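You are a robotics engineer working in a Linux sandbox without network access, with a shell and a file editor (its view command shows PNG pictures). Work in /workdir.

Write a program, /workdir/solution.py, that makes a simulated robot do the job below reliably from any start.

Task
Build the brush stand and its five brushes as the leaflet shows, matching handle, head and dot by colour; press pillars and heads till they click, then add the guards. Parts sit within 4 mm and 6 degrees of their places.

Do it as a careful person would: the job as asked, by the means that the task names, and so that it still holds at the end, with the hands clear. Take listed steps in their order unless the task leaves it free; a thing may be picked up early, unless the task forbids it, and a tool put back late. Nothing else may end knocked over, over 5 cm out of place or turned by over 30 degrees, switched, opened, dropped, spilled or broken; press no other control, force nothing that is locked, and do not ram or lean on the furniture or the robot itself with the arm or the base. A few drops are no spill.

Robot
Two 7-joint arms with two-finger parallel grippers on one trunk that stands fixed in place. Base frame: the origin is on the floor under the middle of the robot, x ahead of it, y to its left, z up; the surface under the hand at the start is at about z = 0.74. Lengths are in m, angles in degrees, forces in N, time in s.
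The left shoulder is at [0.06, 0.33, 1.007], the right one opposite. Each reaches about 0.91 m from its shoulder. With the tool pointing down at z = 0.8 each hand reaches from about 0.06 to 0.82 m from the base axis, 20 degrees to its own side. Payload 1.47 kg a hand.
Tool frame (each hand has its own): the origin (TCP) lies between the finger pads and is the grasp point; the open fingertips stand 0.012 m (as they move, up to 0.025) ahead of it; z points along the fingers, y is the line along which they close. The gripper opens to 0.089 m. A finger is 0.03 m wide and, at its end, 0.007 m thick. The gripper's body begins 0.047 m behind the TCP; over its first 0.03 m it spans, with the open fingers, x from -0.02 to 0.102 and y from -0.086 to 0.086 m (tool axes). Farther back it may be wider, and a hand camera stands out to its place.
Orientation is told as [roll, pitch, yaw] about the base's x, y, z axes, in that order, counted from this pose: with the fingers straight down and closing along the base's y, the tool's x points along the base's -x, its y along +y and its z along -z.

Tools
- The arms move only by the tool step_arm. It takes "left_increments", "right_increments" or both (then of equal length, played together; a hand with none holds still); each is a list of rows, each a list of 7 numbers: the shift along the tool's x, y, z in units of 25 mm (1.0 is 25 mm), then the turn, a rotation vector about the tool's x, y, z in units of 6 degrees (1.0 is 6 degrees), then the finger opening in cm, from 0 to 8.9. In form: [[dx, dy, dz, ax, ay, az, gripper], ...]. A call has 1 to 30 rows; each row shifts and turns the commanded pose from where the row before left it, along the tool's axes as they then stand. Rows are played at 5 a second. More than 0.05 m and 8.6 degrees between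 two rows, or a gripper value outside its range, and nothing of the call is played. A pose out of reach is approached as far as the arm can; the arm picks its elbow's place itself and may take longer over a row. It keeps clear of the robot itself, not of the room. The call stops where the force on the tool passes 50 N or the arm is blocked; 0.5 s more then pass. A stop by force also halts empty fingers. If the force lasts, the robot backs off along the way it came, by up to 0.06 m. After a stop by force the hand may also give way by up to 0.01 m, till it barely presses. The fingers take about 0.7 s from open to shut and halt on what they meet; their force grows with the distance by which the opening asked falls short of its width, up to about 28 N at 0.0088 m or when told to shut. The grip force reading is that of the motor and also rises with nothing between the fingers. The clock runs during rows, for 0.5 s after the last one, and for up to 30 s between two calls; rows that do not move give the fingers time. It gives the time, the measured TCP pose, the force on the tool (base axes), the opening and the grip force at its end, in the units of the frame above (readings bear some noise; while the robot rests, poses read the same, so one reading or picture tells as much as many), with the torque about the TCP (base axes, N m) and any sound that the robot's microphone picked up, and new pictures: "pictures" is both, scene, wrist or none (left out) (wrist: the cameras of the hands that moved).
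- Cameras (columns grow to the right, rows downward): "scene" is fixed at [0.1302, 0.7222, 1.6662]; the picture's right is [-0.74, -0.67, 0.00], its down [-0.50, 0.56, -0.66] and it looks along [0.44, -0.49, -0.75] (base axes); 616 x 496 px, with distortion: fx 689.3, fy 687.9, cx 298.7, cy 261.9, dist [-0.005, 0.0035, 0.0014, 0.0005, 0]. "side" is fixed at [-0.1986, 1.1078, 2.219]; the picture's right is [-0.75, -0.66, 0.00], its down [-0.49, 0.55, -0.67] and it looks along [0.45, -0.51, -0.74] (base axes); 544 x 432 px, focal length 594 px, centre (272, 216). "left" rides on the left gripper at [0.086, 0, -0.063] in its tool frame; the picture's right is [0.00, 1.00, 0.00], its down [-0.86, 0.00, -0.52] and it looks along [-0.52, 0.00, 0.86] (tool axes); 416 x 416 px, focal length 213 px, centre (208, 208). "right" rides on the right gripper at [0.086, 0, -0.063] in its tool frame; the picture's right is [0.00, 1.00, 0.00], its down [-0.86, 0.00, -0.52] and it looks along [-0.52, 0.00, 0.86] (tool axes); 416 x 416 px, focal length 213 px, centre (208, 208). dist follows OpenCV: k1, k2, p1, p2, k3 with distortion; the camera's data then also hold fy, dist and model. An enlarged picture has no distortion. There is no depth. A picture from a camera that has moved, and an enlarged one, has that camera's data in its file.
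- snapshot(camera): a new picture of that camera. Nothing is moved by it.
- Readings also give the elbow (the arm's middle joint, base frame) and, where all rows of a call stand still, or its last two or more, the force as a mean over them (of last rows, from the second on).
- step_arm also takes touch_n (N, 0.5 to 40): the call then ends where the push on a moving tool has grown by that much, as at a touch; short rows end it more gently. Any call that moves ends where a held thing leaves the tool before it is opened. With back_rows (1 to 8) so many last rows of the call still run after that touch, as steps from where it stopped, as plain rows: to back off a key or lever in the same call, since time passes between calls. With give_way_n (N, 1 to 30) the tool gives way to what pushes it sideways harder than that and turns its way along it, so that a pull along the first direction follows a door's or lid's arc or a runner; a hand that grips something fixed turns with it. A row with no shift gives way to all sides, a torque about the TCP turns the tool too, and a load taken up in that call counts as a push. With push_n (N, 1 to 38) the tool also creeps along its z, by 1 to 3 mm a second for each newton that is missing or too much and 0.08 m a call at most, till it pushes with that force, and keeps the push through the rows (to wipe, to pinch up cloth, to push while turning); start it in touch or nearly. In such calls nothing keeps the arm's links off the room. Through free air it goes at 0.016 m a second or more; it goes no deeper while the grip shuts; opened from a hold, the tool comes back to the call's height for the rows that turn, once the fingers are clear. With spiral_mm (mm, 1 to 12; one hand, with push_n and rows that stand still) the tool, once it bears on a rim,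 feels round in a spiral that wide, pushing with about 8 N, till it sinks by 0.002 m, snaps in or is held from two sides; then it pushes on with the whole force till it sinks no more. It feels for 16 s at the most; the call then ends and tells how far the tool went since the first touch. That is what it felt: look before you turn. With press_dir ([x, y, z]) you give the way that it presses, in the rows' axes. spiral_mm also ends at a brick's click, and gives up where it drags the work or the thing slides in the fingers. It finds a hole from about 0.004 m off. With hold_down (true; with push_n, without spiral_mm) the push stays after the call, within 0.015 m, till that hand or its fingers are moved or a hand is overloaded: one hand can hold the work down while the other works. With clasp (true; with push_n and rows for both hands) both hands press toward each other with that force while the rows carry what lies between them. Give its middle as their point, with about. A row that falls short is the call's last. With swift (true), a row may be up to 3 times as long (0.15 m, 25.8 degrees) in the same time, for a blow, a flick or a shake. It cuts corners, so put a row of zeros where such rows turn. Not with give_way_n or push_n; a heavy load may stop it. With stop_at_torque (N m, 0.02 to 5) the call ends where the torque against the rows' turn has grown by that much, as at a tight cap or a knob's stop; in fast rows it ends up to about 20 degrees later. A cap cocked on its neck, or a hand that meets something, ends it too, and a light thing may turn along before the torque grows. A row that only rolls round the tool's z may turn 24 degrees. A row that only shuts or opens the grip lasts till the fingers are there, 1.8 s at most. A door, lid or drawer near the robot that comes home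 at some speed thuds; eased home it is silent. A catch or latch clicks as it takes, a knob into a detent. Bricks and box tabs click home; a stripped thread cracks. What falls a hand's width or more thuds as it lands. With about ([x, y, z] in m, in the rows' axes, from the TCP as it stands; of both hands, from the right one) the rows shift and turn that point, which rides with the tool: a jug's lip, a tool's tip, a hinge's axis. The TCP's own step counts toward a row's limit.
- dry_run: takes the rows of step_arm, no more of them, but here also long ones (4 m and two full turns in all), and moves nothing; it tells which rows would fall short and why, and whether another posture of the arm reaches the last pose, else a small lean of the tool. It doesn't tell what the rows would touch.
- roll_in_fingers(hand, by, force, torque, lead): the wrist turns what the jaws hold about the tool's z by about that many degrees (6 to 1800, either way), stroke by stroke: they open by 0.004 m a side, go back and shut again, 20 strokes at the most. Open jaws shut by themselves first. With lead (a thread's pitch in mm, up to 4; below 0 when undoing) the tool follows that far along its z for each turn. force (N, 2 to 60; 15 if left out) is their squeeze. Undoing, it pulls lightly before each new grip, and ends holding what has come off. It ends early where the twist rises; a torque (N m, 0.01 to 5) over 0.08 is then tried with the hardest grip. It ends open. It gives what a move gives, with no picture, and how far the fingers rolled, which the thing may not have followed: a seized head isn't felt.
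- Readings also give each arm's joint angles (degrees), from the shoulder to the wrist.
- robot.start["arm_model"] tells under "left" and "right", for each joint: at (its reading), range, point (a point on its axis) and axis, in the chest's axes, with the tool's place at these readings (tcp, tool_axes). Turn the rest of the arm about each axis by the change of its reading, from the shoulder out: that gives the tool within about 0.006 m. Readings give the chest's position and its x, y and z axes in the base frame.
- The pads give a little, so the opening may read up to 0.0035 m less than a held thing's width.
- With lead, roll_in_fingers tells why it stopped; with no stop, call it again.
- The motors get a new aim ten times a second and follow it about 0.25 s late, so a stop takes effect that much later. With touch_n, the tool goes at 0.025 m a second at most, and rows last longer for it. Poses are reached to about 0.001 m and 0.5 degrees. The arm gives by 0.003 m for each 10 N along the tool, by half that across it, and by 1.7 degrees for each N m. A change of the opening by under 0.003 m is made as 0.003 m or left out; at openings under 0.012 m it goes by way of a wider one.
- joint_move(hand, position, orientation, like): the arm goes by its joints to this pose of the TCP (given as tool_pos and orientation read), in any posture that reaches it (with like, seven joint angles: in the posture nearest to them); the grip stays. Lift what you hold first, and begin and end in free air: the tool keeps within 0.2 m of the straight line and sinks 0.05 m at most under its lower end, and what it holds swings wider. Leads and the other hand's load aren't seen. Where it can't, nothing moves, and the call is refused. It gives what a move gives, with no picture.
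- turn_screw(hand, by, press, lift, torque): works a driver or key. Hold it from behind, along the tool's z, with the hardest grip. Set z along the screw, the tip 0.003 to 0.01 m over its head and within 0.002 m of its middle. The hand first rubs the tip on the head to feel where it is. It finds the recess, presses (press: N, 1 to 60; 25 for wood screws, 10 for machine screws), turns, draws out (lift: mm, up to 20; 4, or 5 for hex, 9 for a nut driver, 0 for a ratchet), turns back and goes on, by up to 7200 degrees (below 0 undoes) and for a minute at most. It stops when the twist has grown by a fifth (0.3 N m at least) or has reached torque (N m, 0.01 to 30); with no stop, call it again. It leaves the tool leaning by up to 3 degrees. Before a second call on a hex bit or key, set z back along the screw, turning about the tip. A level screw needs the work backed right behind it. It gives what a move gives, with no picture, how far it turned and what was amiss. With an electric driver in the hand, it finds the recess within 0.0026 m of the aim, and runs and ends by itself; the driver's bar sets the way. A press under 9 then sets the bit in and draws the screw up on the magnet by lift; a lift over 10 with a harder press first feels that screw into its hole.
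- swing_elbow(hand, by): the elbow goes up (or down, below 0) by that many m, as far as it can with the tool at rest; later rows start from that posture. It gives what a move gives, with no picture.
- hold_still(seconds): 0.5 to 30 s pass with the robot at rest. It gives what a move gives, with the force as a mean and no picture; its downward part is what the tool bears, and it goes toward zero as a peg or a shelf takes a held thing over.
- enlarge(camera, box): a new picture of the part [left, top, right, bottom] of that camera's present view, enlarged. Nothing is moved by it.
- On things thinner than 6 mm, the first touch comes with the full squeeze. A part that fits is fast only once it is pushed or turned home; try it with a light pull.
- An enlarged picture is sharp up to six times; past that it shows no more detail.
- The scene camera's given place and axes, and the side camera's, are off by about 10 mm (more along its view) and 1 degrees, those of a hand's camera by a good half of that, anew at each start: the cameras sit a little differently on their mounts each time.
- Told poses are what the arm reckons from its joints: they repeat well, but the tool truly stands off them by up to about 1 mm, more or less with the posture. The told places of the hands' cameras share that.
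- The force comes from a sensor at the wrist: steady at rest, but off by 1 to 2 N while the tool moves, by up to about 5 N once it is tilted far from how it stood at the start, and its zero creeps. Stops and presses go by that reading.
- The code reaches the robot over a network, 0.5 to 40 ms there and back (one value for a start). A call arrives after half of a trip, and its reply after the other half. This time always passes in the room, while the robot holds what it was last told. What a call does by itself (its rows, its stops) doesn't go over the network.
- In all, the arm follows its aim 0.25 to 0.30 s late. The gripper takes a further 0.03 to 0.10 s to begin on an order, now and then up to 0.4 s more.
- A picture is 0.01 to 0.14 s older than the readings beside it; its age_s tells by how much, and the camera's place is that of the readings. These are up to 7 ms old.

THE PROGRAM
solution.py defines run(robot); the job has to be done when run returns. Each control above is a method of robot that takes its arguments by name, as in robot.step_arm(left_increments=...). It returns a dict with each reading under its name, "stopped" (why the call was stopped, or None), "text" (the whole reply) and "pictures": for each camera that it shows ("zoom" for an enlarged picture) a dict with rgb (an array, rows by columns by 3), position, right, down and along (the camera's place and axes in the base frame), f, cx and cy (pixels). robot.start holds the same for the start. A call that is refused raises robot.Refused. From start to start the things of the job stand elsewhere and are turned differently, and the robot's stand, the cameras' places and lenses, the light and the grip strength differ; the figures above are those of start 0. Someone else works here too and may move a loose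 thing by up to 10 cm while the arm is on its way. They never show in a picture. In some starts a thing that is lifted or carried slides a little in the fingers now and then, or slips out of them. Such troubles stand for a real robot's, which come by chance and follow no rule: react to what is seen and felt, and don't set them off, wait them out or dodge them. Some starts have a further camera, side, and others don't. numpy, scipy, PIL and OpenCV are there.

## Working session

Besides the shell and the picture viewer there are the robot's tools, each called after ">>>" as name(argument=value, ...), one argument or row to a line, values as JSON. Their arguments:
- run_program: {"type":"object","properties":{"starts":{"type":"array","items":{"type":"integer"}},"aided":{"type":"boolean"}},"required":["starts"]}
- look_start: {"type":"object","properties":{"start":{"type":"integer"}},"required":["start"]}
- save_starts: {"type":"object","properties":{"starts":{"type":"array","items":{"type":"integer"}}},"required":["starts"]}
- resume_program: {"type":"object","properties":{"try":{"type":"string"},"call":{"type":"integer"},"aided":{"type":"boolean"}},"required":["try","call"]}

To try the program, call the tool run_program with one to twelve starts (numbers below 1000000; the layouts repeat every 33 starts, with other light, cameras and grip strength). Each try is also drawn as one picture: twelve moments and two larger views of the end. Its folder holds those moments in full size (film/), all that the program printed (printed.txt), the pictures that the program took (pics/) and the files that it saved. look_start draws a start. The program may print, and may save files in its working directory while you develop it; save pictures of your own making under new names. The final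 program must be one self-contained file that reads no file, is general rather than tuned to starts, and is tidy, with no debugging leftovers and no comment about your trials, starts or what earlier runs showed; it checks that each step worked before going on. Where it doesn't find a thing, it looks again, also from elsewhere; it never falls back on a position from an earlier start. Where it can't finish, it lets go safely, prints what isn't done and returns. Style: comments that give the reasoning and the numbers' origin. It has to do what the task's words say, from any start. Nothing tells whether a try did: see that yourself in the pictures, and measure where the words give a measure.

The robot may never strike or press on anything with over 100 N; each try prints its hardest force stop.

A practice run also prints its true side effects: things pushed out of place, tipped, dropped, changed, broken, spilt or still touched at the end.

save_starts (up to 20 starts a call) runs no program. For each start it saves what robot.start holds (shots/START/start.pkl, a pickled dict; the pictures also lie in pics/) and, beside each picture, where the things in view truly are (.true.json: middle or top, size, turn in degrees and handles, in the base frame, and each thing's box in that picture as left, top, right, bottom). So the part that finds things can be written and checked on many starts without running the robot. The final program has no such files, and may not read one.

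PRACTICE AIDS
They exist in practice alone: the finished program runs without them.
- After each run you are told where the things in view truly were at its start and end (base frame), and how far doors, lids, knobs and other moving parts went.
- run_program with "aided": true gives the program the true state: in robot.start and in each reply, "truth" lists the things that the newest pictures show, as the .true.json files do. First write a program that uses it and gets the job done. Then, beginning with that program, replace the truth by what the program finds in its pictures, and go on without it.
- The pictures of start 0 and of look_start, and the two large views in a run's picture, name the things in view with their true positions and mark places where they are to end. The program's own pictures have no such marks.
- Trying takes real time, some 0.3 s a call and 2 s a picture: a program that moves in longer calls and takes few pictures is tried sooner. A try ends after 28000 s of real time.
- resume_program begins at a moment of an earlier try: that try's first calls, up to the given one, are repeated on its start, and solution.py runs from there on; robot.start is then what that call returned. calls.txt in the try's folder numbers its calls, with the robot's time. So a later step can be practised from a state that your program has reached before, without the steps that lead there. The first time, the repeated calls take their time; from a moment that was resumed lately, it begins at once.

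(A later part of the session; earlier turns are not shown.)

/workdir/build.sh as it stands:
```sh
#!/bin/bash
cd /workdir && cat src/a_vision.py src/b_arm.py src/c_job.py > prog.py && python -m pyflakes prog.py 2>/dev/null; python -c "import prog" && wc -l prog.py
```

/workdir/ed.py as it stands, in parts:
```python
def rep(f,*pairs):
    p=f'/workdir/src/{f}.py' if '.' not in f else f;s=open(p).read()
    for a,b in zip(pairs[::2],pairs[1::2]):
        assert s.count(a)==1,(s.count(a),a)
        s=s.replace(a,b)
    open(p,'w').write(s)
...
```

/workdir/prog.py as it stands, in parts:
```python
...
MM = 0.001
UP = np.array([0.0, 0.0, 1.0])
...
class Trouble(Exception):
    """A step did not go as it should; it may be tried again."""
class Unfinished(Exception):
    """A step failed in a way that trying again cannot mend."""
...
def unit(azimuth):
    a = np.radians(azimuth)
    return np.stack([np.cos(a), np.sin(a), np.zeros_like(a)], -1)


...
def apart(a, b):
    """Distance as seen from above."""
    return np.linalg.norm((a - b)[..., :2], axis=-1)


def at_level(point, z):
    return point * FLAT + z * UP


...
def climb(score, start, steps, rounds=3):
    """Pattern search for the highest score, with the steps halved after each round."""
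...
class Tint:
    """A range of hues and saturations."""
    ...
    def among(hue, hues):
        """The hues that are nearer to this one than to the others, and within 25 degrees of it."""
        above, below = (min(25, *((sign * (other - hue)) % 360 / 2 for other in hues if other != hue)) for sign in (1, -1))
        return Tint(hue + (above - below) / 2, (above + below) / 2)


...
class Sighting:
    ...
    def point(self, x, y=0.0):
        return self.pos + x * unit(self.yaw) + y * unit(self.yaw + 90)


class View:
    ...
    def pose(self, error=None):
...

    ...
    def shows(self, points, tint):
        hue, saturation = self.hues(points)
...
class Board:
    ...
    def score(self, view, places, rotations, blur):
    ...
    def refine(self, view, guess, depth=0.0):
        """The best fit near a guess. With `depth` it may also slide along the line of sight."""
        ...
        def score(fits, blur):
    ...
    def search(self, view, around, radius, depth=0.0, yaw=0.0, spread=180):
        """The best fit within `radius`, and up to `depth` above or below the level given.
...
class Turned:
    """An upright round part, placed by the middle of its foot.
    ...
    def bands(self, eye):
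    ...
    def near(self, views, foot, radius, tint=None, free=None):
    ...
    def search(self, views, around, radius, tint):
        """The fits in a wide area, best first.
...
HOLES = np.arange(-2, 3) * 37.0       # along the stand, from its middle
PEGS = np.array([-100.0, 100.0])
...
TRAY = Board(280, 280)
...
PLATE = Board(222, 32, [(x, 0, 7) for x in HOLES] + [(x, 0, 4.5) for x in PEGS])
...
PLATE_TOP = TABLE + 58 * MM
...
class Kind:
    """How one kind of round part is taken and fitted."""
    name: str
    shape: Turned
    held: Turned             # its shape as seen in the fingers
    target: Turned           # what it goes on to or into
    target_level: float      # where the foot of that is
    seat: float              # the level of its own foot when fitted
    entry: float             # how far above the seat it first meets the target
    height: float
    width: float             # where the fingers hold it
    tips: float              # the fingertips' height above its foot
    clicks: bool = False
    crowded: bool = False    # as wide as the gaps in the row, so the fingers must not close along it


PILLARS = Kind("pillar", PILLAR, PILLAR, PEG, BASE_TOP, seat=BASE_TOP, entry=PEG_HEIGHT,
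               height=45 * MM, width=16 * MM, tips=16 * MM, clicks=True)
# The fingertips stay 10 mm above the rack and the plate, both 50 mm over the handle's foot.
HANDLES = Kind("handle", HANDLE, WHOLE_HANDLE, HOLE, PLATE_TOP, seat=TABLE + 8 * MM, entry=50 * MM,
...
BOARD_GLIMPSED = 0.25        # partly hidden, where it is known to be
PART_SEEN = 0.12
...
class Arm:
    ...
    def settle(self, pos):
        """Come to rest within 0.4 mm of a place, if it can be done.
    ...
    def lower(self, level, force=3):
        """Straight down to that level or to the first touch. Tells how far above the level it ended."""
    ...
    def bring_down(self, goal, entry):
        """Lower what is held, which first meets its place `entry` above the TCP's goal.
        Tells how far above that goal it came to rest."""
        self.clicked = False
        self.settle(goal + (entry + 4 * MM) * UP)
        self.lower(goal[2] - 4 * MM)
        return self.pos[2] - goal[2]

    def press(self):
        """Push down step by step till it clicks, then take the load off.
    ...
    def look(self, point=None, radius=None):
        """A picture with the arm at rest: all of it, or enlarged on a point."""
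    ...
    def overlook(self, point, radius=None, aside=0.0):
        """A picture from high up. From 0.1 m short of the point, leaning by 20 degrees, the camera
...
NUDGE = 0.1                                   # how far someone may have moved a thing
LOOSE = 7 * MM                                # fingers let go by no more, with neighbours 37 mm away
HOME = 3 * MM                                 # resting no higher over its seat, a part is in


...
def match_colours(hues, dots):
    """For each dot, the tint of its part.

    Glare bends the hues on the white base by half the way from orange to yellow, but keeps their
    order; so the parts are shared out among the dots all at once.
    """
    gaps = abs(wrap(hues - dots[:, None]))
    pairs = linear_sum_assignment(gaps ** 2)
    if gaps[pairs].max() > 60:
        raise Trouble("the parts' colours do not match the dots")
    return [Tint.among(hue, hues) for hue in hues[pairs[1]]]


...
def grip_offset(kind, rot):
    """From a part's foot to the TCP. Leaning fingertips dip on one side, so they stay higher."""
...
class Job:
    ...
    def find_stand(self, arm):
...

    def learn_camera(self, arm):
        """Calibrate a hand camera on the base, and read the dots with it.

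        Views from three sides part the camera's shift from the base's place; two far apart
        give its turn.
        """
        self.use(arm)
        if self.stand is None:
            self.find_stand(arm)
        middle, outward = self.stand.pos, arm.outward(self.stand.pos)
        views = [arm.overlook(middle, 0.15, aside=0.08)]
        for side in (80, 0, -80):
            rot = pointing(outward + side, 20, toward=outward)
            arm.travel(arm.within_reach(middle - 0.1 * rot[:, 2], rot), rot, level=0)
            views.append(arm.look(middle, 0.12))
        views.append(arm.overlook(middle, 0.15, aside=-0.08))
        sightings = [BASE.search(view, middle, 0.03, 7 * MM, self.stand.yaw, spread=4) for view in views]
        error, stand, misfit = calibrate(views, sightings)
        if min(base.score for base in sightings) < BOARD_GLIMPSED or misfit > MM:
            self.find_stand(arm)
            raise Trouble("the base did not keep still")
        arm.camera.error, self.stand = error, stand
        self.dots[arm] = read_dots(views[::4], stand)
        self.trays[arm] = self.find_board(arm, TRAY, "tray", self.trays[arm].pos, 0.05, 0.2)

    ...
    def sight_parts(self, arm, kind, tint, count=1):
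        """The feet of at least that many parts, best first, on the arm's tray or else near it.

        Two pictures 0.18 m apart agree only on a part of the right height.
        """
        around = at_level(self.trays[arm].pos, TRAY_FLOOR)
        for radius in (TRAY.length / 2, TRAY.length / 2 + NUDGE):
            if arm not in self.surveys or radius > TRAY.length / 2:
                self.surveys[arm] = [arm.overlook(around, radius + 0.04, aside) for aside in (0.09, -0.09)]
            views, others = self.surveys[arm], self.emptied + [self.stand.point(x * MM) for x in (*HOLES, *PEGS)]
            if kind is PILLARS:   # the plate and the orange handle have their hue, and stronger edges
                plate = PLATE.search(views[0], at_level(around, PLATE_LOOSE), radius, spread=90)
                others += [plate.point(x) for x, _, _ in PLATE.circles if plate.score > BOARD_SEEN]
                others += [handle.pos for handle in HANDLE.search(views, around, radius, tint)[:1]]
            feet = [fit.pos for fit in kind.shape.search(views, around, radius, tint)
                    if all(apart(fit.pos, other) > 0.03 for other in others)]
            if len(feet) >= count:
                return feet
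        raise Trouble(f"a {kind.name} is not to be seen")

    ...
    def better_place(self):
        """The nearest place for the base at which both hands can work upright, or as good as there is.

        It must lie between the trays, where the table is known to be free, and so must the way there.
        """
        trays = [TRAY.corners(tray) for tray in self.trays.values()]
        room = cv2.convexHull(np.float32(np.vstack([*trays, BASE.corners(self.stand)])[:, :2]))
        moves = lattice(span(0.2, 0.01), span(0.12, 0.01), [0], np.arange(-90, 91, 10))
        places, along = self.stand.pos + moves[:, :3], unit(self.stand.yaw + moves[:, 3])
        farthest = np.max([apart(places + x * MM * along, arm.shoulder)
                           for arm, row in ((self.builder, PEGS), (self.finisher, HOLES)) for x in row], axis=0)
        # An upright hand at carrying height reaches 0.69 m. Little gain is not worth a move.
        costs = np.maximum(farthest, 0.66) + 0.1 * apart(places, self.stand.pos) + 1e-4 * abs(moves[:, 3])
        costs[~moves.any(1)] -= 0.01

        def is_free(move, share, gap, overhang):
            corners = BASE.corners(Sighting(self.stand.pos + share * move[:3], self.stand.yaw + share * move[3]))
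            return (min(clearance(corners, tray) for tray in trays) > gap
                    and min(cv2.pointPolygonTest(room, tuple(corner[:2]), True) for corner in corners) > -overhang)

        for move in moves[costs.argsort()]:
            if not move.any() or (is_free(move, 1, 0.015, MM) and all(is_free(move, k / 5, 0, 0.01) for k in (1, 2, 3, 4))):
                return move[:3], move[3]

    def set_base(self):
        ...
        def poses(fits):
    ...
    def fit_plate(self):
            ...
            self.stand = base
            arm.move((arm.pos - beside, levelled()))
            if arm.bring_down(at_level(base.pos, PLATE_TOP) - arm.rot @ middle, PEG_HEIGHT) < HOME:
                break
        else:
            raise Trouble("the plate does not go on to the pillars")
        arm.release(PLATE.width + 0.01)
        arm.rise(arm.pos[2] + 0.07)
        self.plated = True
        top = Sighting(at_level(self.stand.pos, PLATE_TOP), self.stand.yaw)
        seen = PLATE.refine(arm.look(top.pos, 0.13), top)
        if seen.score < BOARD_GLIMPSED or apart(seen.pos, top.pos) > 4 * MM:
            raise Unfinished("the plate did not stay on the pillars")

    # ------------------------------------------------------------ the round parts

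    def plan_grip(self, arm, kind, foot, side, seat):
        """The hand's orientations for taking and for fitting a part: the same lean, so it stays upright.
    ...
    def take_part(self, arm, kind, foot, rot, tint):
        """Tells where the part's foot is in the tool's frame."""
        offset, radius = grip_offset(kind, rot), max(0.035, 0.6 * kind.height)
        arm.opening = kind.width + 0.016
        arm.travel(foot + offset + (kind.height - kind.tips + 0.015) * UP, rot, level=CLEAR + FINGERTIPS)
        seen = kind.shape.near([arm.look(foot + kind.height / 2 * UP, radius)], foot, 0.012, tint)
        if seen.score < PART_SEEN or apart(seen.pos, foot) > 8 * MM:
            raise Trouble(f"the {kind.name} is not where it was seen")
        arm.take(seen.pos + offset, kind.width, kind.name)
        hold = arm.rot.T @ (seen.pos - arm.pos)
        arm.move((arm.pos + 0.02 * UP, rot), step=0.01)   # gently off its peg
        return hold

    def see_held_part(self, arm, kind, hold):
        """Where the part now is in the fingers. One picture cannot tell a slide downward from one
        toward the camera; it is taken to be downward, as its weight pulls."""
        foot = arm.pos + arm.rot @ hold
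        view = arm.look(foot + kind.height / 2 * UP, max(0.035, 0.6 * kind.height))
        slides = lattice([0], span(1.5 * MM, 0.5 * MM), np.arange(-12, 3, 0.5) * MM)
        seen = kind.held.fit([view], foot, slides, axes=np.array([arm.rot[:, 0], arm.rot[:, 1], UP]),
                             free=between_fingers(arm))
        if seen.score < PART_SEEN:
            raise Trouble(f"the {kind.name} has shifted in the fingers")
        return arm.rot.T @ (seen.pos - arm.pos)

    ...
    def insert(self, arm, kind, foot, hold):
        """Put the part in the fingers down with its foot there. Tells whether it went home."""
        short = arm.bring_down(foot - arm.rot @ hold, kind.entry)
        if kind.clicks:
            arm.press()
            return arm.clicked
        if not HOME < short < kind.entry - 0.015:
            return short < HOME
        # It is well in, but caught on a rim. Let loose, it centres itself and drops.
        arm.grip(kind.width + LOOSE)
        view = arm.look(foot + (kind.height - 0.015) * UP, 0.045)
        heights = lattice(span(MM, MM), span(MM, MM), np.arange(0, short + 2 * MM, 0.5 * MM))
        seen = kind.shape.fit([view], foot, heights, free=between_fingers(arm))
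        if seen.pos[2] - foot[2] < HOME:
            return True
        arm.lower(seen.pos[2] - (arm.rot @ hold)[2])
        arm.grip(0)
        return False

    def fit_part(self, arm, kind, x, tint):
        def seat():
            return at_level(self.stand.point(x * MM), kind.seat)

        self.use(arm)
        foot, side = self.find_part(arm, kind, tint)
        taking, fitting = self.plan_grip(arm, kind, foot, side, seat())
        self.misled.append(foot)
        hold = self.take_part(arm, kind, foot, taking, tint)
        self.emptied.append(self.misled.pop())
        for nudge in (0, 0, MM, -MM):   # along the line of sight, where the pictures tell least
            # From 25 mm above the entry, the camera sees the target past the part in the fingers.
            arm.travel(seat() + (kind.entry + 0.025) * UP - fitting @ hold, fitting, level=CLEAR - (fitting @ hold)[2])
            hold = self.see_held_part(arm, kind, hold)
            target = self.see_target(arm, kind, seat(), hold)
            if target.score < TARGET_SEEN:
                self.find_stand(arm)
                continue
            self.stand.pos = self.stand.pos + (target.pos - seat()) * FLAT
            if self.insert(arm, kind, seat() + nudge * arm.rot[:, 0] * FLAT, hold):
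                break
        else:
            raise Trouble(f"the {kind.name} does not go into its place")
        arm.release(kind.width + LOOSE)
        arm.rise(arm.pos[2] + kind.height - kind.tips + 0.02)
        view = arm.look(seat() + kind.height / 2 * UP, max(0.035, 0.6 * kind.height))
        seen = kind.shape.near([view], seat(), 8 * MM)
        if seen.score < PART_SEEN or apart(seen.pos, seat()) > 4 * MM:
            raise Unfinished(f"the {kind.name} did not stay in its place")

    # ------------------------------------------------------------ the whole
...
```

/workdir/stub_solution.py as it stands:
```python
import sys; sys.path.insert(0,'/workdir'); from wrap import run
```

View /workdir/tmp/a.png

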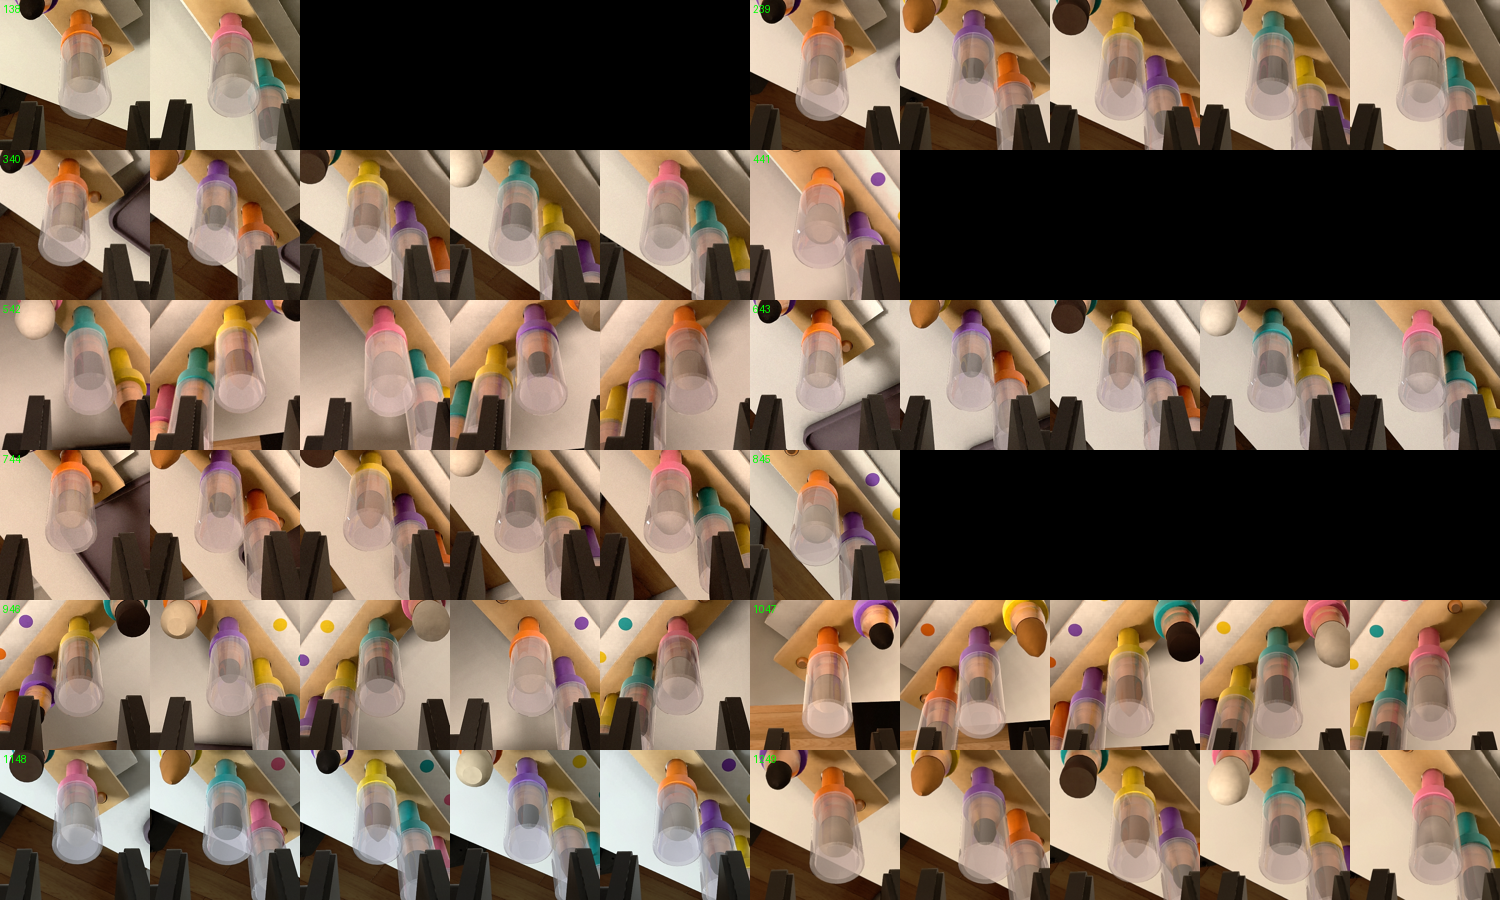

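```bash
cd /workdir && cat faults.py ed.py; grep -h -i -c "leaves\|left the\|slipped" runs/0{15,16,17,18,19,20,21}_start*/log.txt 2>/dev/null | sort | uniq -c; grep -h "FIT see_held_part" runs/0{19,20,21}_start*/log.txt | python3 -c "
import sys,re
import numpy as np
d=[]
for l in sys.stdin:
    m=re.search(r' d \[([^\]]*)\]',l);d.append([float(x) for x in m.group(1).split()])
d=np.array(d);print(len(d),np.sort(d[:,2])[:15])"; grep -H TROUBLE runs/0{19,20,21}_start*/log.txt | cut -c1-150; awk 'length>120' prog.py | wc -l
```

```text
import numpy as np,os
PLAN={34:'lean',35:'stand',36:'miss'}
def inject(P,STATE,log,start):
    mode=PLAN.get(start);log('CWD',os.getcwd(),mode);seen=set()
    def first(tag):
        k=(STATE['step'],tag);new=k not in seen;seen.add(k);return new
    n=lambda:int(STATE['step'][:2])
    if mode=='lean':
        ll=P.least_lean
        def f(arm,grips,margin=.012):
            g=list(grips);k=STATE['step'][2:]
            return ll(arm,g[{'guards':(6,9,12,14,15)[n()%5],'heads':(3,4,5,6,8)[n()%5],'pillars':5,'handles':3}.get(k,0):],margin)
        P.least_lean=f
    if mode=='stand':
        rng=np.random.default_rng(1)
        for meth in('take_part','take_plate'):
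            def w(orig):
                def f(job,*a):
                    r=orig(job,*a)
                    if n() in(6,7,10,13,16,19,22,24) and first('s'):
                        job.stand.pos=job.stand.pos+rng.uniform(.05,.09)*P.unit(rng.uniform(0,360));log('INJECT stand',job.stand.pos)
                    return r
                return f
            setattr(P.Job,meth,w(getattr(P.Job,meth)))
    if mode=='miss':
        bd=P.Arm.bring_down
        def f(arm,goal,entry):
            if n() in(5,7,9,11,15,17,20,22) and first('m'):
                d={5:3,7:4,9:2,11:4,15:2,17:4,20:2.5,22:5}[n()];log('INJECT miss',d);goal=goal+d*.001*arm.rot[:,0]*P.FLAT
            return bd(arm,goal,entry)
        P.Arm.bring_down=f
def rep(f,*pairs):
    p=f'/workdir/src/{f}.py' if '.' not in f else f;s=open(p).read()
    for a,b in zip(pairs[::2],pairs[1::2]):
        assert s.count(a)==1,(s.count(a),a)
        s=s.replace(a,b)
    open(p,'w').write(s)
def between(f,a,b,new):
    p=f'/workdir/src/{f}.py';s=open(p).read();i=s.index(a);j=s.index(b,i) if b else len(s)
    open(p,'w').write(s[:i]+new+s[j:])
     45 0
615 [-11.8  -7.3  -6.7  -6.4  -6.   -5.1  -4.5  -4.2  -3.3  -3.1  -2.5  -2.2
  -2.1  -2.   -1.9]
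runs/019_start1/log.txt:TROUBLE 21guards the guard is not where it was seen
runs/019_start12/log.txt:TROUBLE 04base the base is not where it was
runs/020_start13/log.txt:TROUBLE 19guards the guard is not where it was seen
runs/020_start14/log.txt:TROUBLE 22guards the guard is not where it was seen
runs/020_start22/log.txt:TROUBLE 22guards the guard is not where it was seen
runs/020_start25/log.txt:TROUBLE 15heads no such head is to be seen
runs/020_start25/log.txt:TROUBLE 15heads no such head is to be seen
runs/020_start25/log.txt:TROUBLE 15heads no such head is to be seen
runs/020_start25/log.txt:TROUBLE 15heads no such head is to be seen
runs/020_start26/log.txt:TROUBLE 17heads the right hand was stopped on its way (out of reach)
runs/020_start26/log.txt:TROUBLE 17heads the right hand was stopped on its way (out of reach)
runs/020_start26/log.txt:TROUBLE 17heads the right hand was stopped on its way (out of reach)
runs/020_start26/log.txt:TROUBLE 17heads the right hand was stopped on its way (out of reach)
4
```

```bash
cd /workdir && grep -H "FIT see_held_part" runs/0{19,20,21}_start*/log.txt | python3 -c "
import sys,re
for l in sys.stdin:
    m=re.search(r' d \[([^\]]*)\]',l)
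    if float(m.group(1).split()[2])<-2.4: print(l.strip()[:170])"; awk 'length>120' prog.py; grep -H "HELDPLATE" runs/0{19,20,21}_start*/log.txt | cut -c1-140 | awk 'NR<=45'
```

```text
runs/019_start10/log.txt:FIT see_held_part WHOLE_HANDLE 0.25 [ 0.5879 -0.0356  0.7477] 0.0 d [ 0.5  0.7 -7.3] vs truth -0.1 0.4 -0.3 tilt 0
runs/019_start10/log.txt:FIT see_held_part WHOLE_HANDLE 0.16 [ 0.5811 -0.0728  0.7685] 0.0 d [ 0.2  0.3 -5.1] vs truth 0.1 0.2 20.5 tilt 1
runs/019_start10/log.txt:FIT see_held_part WHOLE_HANDLE 0.19 [ 0.5808 -0.0724  0.8191] 0.0 d [-0.4 -0.6 -4.2] vs truth -0.2 -0.4 16.1 tilt 1
runs/019_start10/log.txt:FIT see_held_part WHOLE_HANDLE 0.36 [ 0.5813 -0.0728  0.8108] 0.0 d [  0.    0.  -11.8] vs truth 0.3 -0.8 1.8 tilt 0
runs/019_start12/log.txt:FIT see_held_part WHOLE_HANDLE 0.18 [0.5876 0.1524 0.7482] 0.0 d [-0.1 -0.4 -4.5] vs truth 0.6 -0.6 0.2 tilt 1
runs/019_start12/log.txt:FIT see_held_part HEAD 0.41 [0.5864 0.1542 0.8607] 0.0 d [ 1.2 -0.9 -3.1]
runs/019_start15/log.txt:FIT see_held_part WHOLE_HANDLE 0.27 [ 0.6583 -0.0322  0.7478] 0.0 d [-0.2 -0.3 -6.4] vs truth -0.7 -0.2 -0.2 tilt 0
runs/019_start2/log.txt:FIT see_held_part WHOLE_HANDLE 0.24 [0.5466 0.0608 0.7485] 0.0 d [ 0.3  0.5 -6. ] vs truth -0.4 0.8 0.5 tilt 1
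runs/019_start2/log.txt:FIT see_held_part WHOLE_HANDLE 0.24 [ 0.5255 -0.0097  0.7481] 0.0 d [ 0.2  0.2 -6.7] vs truth -0.5 1.3 0.1 tilt 1
runs/021_start33/log.txt:FIT see_held_part HEAD 0.52 [0.6183 0.0822 0.8582] 0.0 d [-0.  -0.3 -3.3]
runs/021_start36/log.txt:FIT see_held_part HEAD 0.36 [0.6082 0.1485 0.8597] 0.0 d [ 0.3  0.  -2.5] vs truth 1.2 0.5 -1.3 tilt 0
        above, below = (min(25, *((sign * (other - hue)) % 360 / 2 for other in hues if other != hue)) for sign in (1, -1))
            shares = sum(view.shows(middle + probes + self.bands(view.pose()[0] - middle), tint).mean(-1) for view in views)
            if not move.any() or (is_free(move, 1, 0.015, MM) and all(is_free(move, k / 5, 0, 0.01) for k in (1, 2, 3, 4))):
            fit = climb(lambda fits: PLATE.score(view, *poses(fits), 0.8 * step), fit, [step] * 3 + [step / (2 * MM)] * 2)
runs/019_start1/log.txt:HELDPLATE [ 0.2  0.8 -0.7] [ 0.  -0.  -0.1] vs truth -0.7 -2.2 -0.1 yaw 0.1 tilt 0
runs/019_start10/log.txt:HELDPLATE [-0.  -0.3 -0.5] [0.  0.1 0.1] vs truth 0.2 -0.4 0.1 yaw -0.1 tilt 0
runs/019_start11/log.txt:HELDPLATE [ 0.3  0.6 -0.5] [-0.   0.1 -0. ] vs truth -0.4 0.6 -0.9 yaw 0.5 tilt 0
runs/019_start12/log.txt:HELDPLATE [-0.8 -0.8  0.2] [0. 0. 0.] vs truth 1.1 -0.7 -0.5 yaw -0.2 tilt 0
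runs/019_start15/log.txt:HELDPLATE [ 0.2  1.1 -0.8] [-0.   0.   0.1] vs truth -0.1 -0.5 -0.0 yaw -0.0 tilt 0
runs/019_start2/log.txt:HELDPLATE [0.2 1.2 0. ] [-0.  -0.1  0. ] vs truth -1.6 1.0 -0.1 yaw 0.4 tilt 0
runs/019_start3/log.txt:HELDPLATE [ 0.1 -0.1  0.2] [-0.   0.3 -0.1] vs truth 0.8 0.1 -1.1 yaw -0.4 tilt 0
runs/019_start5/log.txt:HELDPLATE [ 0.1  0.6 -0.1] [-0.   0.1  0. ] vs truth -0.2 0.5 -0.5 yaw -0.1 tilt 0
runs/019_start6/log.txt:HELDPLATE [ 0.2  0.7 -0.5] [ 0.  -0.2 -0. ] vs truth -0.3 -0.4 0.1 yaw 0.1 tilt 0
runs/019_start7/log.txt:HELDPLATE [-0.3  1.  -0.8] [-0.   0.4  0. ] vs truth -1.7 -0.7 0.4 yaw -0.2 tilt 0
runs/019_start8/log.txt:HELDPLATE [ 0.4  0.2 -0.1] [-0.  -0.5 -0. ] vs truth -1.3 0.2 -0.2 yaw 0.2 tilt 0
runs/019_start9/log.txt:HELDPLATE [0.2 0.3 0.2] [ 0.  -0.2  0. ] vs truth 0.5 -0.5 -0.3 yaw 0.2 tilt 0
runs/020_start13/log.txt:HELDPLATE [-0.2  0.6 -0. ] [ 0.   0.1 -0. ] vs truth 0.1 0.3 -0.5 yaw -0.2 tilt 0
runs/020_start14/log.txt:HELDPLATE [-0.1  0.9  0.7] [-0.   0.1  0. ] vs truth 0.8 -1.1 -1.2 yaw 0.4 tilt 0
runs/020_start16/log.txt:HELDPLATE [ 0.3 -0.4 -0.3] [-0.   0.2 -0. ] vs truth 0.4 -0.7 0.3 yaw -0.1 tilt 0
runs/020_start17/log.txt:HELDPLATE [ 0.5 -1.1  0. ] [-0.  -0.1 -0.4] vs truth 0.9 -0.8 0.3 yaw -0.1 tilt 0
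runs/020_start18/log.txt:HELDPLATE [-0.2  1.  -0.1] [-0.   0.2 -0. ] vs truth -0.2 0.4 -0.6 yaw 0.4 tilt 0
runs/020_start20/log.txt:HELDPLATE [ 0.4  0.  -0.1] [ 0.  -0.   0.1] vs truth 0.5 0.3 -0.9 yaw 0.0 tilt 0
runs/020_start21/log.txt:HELDPLATE [ 0.5 -0.2  2.5] [ 0.   0.4 -0.4] vs truth 1.1 0.0 0.2 yaw -0.6 tilt 0
runs/020_start22/log.txt:HELDPLATE [-0.7  1.  -0. ] [ 0.  -0.1 -0.1] vs truth -0.2 0.2 -0.4 yaw -0.0 tilt 0
runs/020_start23/log.txt:HELDPLATE [ 0.2  1.1 -0.5] [ 0.  -0.1 -0.1] vs truth -0.2 0.8 -0.8 yaw -0.4 tilt 0
runs/020_start24/log.txt:HELDPLATE [-0.3  0.5 -0.3] [ 0.  0. -0.] vs truth -0.6 -0.4 0.1 yaw 0.4 tilt 0
runs/020_start25/log.txt:HELDPLATE [ 0.2  0.1 -0. ] [ 0.   0.4 -0. ] vs truth 0.8 0.6 0.2 yaw 0.1 tilt 0
runs/020_start26/log.txt:HELDPLATE [-0.6 -1.   0.3] [ 0.  -0.1  0. ] vs truth 0.3 0.5 0.1 yaw -0.3 tilt 0
runs/021_start25/log.txt:HELDPLATE [ 0.2 -0.4 -0.2] [-0.  -0.4 -0. ] vs truth 1.4 -0.2 -0.7 yaw 0.4 tilt 0
runs/021_start26/log.txt:HELDPLATE [-0.2 -0.4  0.2] [-0.  -0.1 -0. ] vs truth 0.9 0.0 -0.0 yaw -0.5 tilt 0
runs/021_start27/log.txt:HELDPLATE [0.1 0.7 0.3] [ 0. -0. -0.] vs truth -0.5 -0.4 -0.4 yaw -0.2 tilt 0
runs/021_start28/log.txt:HELDPLATE [ 0.1 -1.5 -0.1] [-0.  -0.1  0.1] vs truth 0.3 -0.2 -0.6 yaw 0.3 tilt 0
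runs/021_start30/log.txt:HELDPLATE [-0.2  0.4  0.1] [ 0.  -0.1 -0.1] vs truth -0.1 0.1 0.1 yaw 0.1 tilt 0
runs/021_start31/log.txt:HELDPLATE [-0.1  0.7 -0. ] [-0.   0.3  0.3] vs truth -0.2 -1.7 -0.8 yaw -0.4 tilt 0
runs/021_start33/log.txt:HELDPLATE [-0.2  1.  -0.3] [-0.  -0.3 -0.1] vs truth -0.1 -1.2 -0.4 yaw -0.0 tilt 0
runs/021_start34/log.txt:HELDPLATE [-0.3  0.6  0.6] [-0.  0.  0.] vs truth 0.4 -0.2 -0.2 yaw 0.4 tilt 0
runs/021_start35/log.txt:HELDPLATE [0.1 0.3 1.2] [-0.  -0.8 -0.1] vs truth -0.6 0.2 -1.1 yaw -0.1 tilt 0
runs/021_start35/log.txt:HELDPLATE [-0.3  0.1 -0.1] [0.  0.2 0. ] vs truth -0.8 0.4 -1.9 yaw 0.6 tilt 1
runs/021_start36/log.txt:HELDPLATE [ 0.4 -0.2 -0.5] [-0.   0.   0.1] vs truth 0.6 0.2 -0.5 yaw 0.5 tilt 0
runs/021_start36/log.txt:HELDPLATE [-0.3 -0.2  0.3] [ 0. -0. -0.] vs truth 0.6 0.4 -0.4 yaw 0.5 tilt 0
runs/021_start37/log.txt:HELDPLATE [ 0.  -0.3  0.1] [0.  0.2 0.1] vs truth -0.0 -0.2 -0.3 yaw 0.3 tilt 0
runs/021_start62/log.txt:HELDPLATE [0.2 0.1 0.2] [-0.   0.2  0.1] vs truth 0.8 -0.5 -0.5 yaw -0.2 tilt 0
```

```bash
cd /workdir && for k in guards handles plate; do grep -h "^DOWN .*$k" runs/0{20,21}_start*/log.txt | awk '{print $3}' | sort -n | head -8 | tr '\n' ' '; echo $k; done; grep -h -B2 "^DOWN .*guards" runs/021_start{25,26}/log.txt | grep " lower " | cut -c1-210 | head -12;  grep -h -B2 "^DOWN .*\(handles\|plate\)" runs/021_start25/log.txt | grep " lower " | cut -c1-210 | head -6
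```

```text
-2.4 -2.0 -1.8 -1.8 -1.7 -1.7 -1.6 -1.6 guards
-0.6 -0.5 -0.5 -0.5 -0.5 -0.5 -0.5 -0.5 handles
-0.9 -0.9 -0.2 -0.2 -0.2 -0.2 -0.2 -0.1 plate
   449 lower r 588.0 [0.6308, 0.0672, 0.8847] [0.4, 4.1, -95.1] F [0.2, 0.6, 0.7] w 0.0211 stopped in row 10 (right hand): the force on the tool changed by as much as was asked; the commanded pose now  
   470 lower r 623.2 [0.6514, 0.038, 0.8852] [0.0, 4.3, 162.0] F [0.2, 1.1, 0.5] w 0.0216 stopped in row 10 (right hand): the force on the tool changed by as much as was asked; the commanded pose now  
   494 lower r 664.7 [0.6102, 0.0947, 0.8852] [0.4, 8.1, -92.1] F [0.2, 1.2, 0.9] w 0.0211 stopped in row 9 (right hand): the force on the tool changed by as much as was asked; the commanded pose now l 
   512 lower r 699.7 [0.5892, 0.1277, 0.8848] [0.3, 4.0, -94.0] F [0.3, 0.6, 0.8] w 0.0216 stopped in row 9 (right hand): the force on the tool changed by as much as was asked; the commanded pose now l 
   531 lower r 735.8 [0.5682, 0.1565, 0.8845] [0.2, 6.1, -91.3] F [-0.1, 0.7, 0.7] w 0.0216 stopped in row 10 (right hand): the force on the tool changed by as much as was asked; the commanded pose now  
   452 lower r 604.4 [0.5764, -0.1153, 0.8842] [-0.1, 0.1, -147.5] F [0.4, -0.3, 0.4] w 0.0216 stopped in row 10 (right hand): the force on the tool changed by as much as was asked; the commanded pose now  
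   472 lower r 637.4 [0.5897, -0.0791, 0.8833] [-0.1, 0.0, -150.0] F [0.4, -0.3, 0.6] w 0.0216 stopped in row 10 (right hand): the force on the tool changed by as much as was asked; the commanded pose now  
   494 lower r 674.5 [0.6035, -0.0455, 0.8834] [0.0, 0.0, -147.1] F [0.3, -0.3, 0.6] w 0.0213 stopped in row 10 (right hand): the force on the tool changed by as much as was asked; the commanded pose now  
   514 lower r 714.6 [0.6173, -0.0112, 0.8847] [0.1, 0.0, -150.5] F [0.3, -0.1, 0.4] w 0.0221 stopped in row 10 (right hand): the force on the tool changed by as much as was asked; the commanded pose now  
   533 lower r 752.2 [0.6301, 0.0232, 0.8837] [-0.1, 0.1, -148.5] F [0.4, -0.2, 0.5] w 0.0221 stopped in row 10 (right hand): the force on the tool changed by as much as was asked; the commanded pose now  
   150 lower l 236.9 [0.6106, 0.0975, 0.8111] [-1.0, 0.0, 124.8] F [-0.2, -0.6, 0.6] w 0.0321 stopped in row 4 (left hand): the force on the tool changed by as much as was asked; the commanded pose now li 
   176 lower l 269.5 [0.5688, 0.1591, 0.8323] [0.0, 0.1, 161.6] F [0.1, -0.5, 0.1] w 0.0127 stopped in row 12 (left hand): the force on the tool changed by as much as was asked; the commanded pose now l 
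   199 lower l 295.8 [0.5898, 0.1286, 0.8329] [0.0, 0.1, 159.5] F [0.0, -0.5, 0.5] w 0.0127 stopped in row 12 (left hand): the force on the tool changed by as much as was asked; the commanded pose now l 
   222 lower l 323.3 [0.6108, 0.0982, 0.8322] [0.1, 0.3, 157.3] F [0.5, -1.0, 0.2] w 0.0127 stopped in row 12 (left hand): the force on the tool changed by as much as was asked; the commanded pose now l 
   242 lower l 347.0 [0.6318, 0.0676, 0.8325] [-0.1, 0.0, 155.4] F [0.0, -0.8, 0.3] w 0.0127 stopped in row 12 (left hand): the force on the tool changed by as much as was asked; the commanded pose now l 
   263 lower l 371.9 [0.6527, 0.0375, 0.8341] [-0.1, 0.0, 153.9] F [0.2, -1.0, -0.3] w 0.0127 stopped in row 12 (left hand): the force on the tool changed by as much as was asked; the commanded pose now l 
```

```bash
cd /workdir && cat > tmp/e1.py <<'EOF'
import sys; sys.path.insert(0,'/workdir')
from ed import rep
rep('a_vision',
'''        above, below = (min(25, *((sign * (other - hue)) % 360 / 2 for other in hues if other != hue)) for sign in (1, -1))
''','''        gaps = np.array([other - hue for other in hues if other != hue])
        above, below = (np.min(sign * gaps % 360 / 2, initial=25) for sign in (1, -1))
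''',
'''            shares = sum(view.shows(middle + probes + self.bands(view.pose()[0] - middle), tint).mean(-1) for view in views)
''','''            shares = sum(view.shows(middle + probes + self.bands(view.pose()[0] - middle), tint).mean(-1)
                         for view in views)
''')
rep('b_arm',
'''        Tells how far above that goal it came to rest."""
        self.clicked = False
        self.settle(goal + (entry + 4 * MM) * UP)
        self.lower(goal[2] - 4 * MM)
        return self.pos[2] - goal[2]
''','''        Tells how far above that goal it came to rest: infinitely far if nothing stopped it."""
        self.clicked = False
        self.settle(goal + (entry + 4 * MM) * UP)
        touched = self.lower(goal[2] - 5 * MM) > MM
        return self.pos[2] - goal[2] if touched else np.inf
''')
rep('c_job',
'''    Glare bends the hues on the white base by half the way from orange to yellow, but keeps their
    order; so the parts are shared out among the dots all at once.
''','''    Glare on the white base can bend the dots' hues, and orange and yellow are only 25 degrees
    apart; but it keeps their order, so the parts are shared out among the dots all at once.
''',
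'''        for radius in (TRAY.length / 2, TRAY.length / 2 + NUDGE):
            if arm not in self.surveys or radius > TRAY.length / 2:
                self.surveys[arm] = [arm.overlook(around, radius + 0.04, aside) for aside in (0.09, -0.09)]
            views, others = self.surveys[arm], self.emptied + [self.stand.point(x * MM) for x in (*HOLES, *PEGS)]
''','''        stand = [self.stand.point(x * MM) for x in (*HOLES, *PEGS)]
        for beyond, middle in ((0, 0), (NUDGE, 0.05), (NUDGE, -0.05)):   # then wider, and from either side
            radius = TRAY.length / 2 + beyond
            if beyond or arm not in self.surveys:
                self.surveys[arm] = [arm.overlook(around, radius + 0.04, middle + aside) for aside in (0.09, -0.09)]
            views, others = self.surveys[arm], self.emptied + stand
''',
'''        for move in moves[costs.argsort()]:
            if not move.any() or (is_free(move, 1, 0.015, MM) and all(is_free(move, k / 5, 0, 0.01) for k in (1, 2, 3, 4))):
                return move[:3], move[3]
''','''        def will_do(move):
            return is_free(move, 1, 0.015, MM) and all(is_free(move, share, 0, 0.01) for share in (0.2, 0.4, 0.6, 0.8))

        move = next(move for move in moves[costs.argsort()] if not move.any() or will_do(move))
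        return move[:3], move[3]
''',
'''            fit = climb(lambda fits: PLATE.score(view, *poses(fits), 0.8 * step), fit, [step] * 3 + [step / (2 * MM)] * 2)
''','''            steps = [step] * 3 + [np.degrees(2 * step / PLATE.length)] * 2
            fit = climb(lambda fits: PLATE.score(view, *poses(fits), 0.8 * step), fit, steps)
''',
'''        self.plated = True
        top = Sighting(at_level(self.stand.pos, PLATE_TOP), self.stand.yaw)
        seen = PLATE.refine(arm.look(top.pos, 0.13), top)
        if seen.score < BOARD_GLIMPSED or apart(seen.pos, top.pos) > 4 * MM:
            raise Unfinished("the plate did not stay on the pillars")
''','''        self.plated = True

        def sits(look):
            top = Sighting(at_level(self.stand.pos, PLATE_TOP), self.stand.yaw)
            seen = PLATE.refine(look(top.pos, 0.13), top)
            return seen.score > BOARD_GLIMPSED and apart(seen.pos, top.pos) < TOLERANCE

        self.confirm(arm, "plate", sits)
''',
'''        view = arm.look(seat() + kind.height / 2 * UP, max(0.035, 0.6 * kind.height))
        seen = kind.shape.near([view], seat(), 8 * MM)
        if seen.score < PART_SEEN or apart(seen.pos, seat()) > 4 * MM:
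            raise Unfinished(f"the {kind.name} did not stay in its place")
''','''        self.confirm(arm, kind.name, sits)
''',
'''            return at_level(self.stand.point(x * MM), kind.seat)

''','''            return at_level(self.stand.point(x * MM), kind.seat)

        def sits(look):
            seen = kind.shape.near([look(*kind.framed(seat()))], seat(), 8 * MM)
            return seen.score > PART_SEEN and apart(seen.pos, seat()) < TOLERANCE

''',
'''        if kind.clicks:
            arm.press()
            return arm.clicked
''','''        if kind.clicks:
            if short < np.inf:
                arm.press()
            return arm.clicked
''',
'''        offset, radius = grip_offset(kind, rot), max(0.035, 0.6 * kind.height)
''','''        offset = grip_offset(kind, rot)
''',
'''[arm.look(foot + kind.height / 2 * UP, radius)]''','''[arm.look(*kind.framed(foot))]''',
'''        view = arm.look(foot + kind.height / 2 * UP, max(0.035, 0.6 * kind.height))
        slides''','''        view = arm.look(*kind.framed(foot))
        slides''',
'''HOME = 3 * MM                                 # resting no higher over its seat, a part is in
''','''TOLERANCE = 4 * MM                            # given with the task
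HOME = 3 * MM                                 # resting no higher over its seat, a part is in
''',
'''    def learn_camera(self, arm):''','''    def confirm(self, arm, name, sits):
        """See that a part just let go sits in its place: from where the hand is or else, as the
        stand may have been moved meanwhile, from high up."""
        if not sits(arm.look):
            try:
                self.find_stand(arm)
                if not sits(arm.overlook):
                    raise Trouble(f"the {name} did not stay in its place")
            except Trouble as trouble:   # to do the step over would set a second part on the first
                raise Unfinished(trouble) from None

    def learn_camera(self, arm):''')
rep('a_vision',
'''so the fingers must not close along it
''','''so the fingers must not close along it

    def framed(self, foot):
        """The middle and radius of a picture of the whole part."""
        return foot + self.height / 2 * UP, max(0.035, 0.6 * self.height)
''')
EOF
python tmp/e1.py && ./build.sh && awk 'length>120' prog.py
cat > faults.py <<'EOF'
import numpy as np,os
PLAN={2034:'recheck',2035:'nothing',2036:'elsewhere'}
def inject(P,STATE,log,start):
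    mode=PLAN.get(start);log('CWD',os.getcwd(),mode);seen=set()
    def first(tag):
        k=(STATE['step'],tag);new=k not in seen;seen.add(k);return new
    n=lambda:int(STATE['step'][:2])
    rng=np.random.default_rng(1)
    if mode=='recheck':   # believed stand place is wrong when the check is made
        c=P.Job.confirm
        def f(job,arm,name,sits):
            if n() in(5,6,7,9,11,13,15,17,19,20,22,24):
                job.stand.pos=job.stand.pos+rng.uniform(.05,.09)*P.unit(rng.uniform(0,360));log('INJECT recheck',job.stand.pos)
            return c(job,arm,name,sits)
        P.Job.confirm=f
    if mode=='nothing':   # the descent goes down beside the stand
        bd=P.Arm.bring_down
        def f(arm,goal,entry):
            if n() in(7,9,15,20) and first('m'):
                job=sys._getframe(2).f_locals['self'];d=P.unit(job.stand.yaw+90);d=d*np.sign(d@(arm.shoulder-goal))
                log('INJECT nothing');goal=goal+.045*d
            return bd(arm,goal,entry)
        import sys
        P.Arm.bring_down=f
    if mode=='elsewhere':  # the first search of a step finds nothing
        s=P.Turned.search;cnt={}
        def f(shape,views,around,radius,tint):
            k=STATE['step'];r=s(shape,views,around,radius,tint)
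            if shape is P.HANDLE and 'pillars' in k: return r
            cnt[k]=cnt.get(k,0)+1
            if cnt[k]<={5:1,6:2,8:1,10:2,14:2,16:1,20:1,22:2}.get(n(),0): log('INJECT blind');return []
            return r
        P.Turned.search=f
EOF
cp stub_solution.py solution.py; python -c "
import prog as P,numpy as np
h=np.array([340.,175,48,270,22]);print([P.Tint.among(x,h) for x in h])"
```

```text
1144 prog.py
[Tint(hue=np.float64(338.0), spread=np.float64(23.0), least=0.3, most=1.0), Tint(hue=np.float64(175.0), spread=np.float64(25.0), least=0.3, most=1.0), Tint(hue=np.float64(54.0), spread=np.float64(19.0), least=0.3, most=1.0), Tint(hue=np.float64(270.0), spread=np.float64(25.0), least=0.3, most=1.0), Tint(hue=np.float64(18.0), spread=np.float64(17.0), least=0.3, most=1.0)]
```

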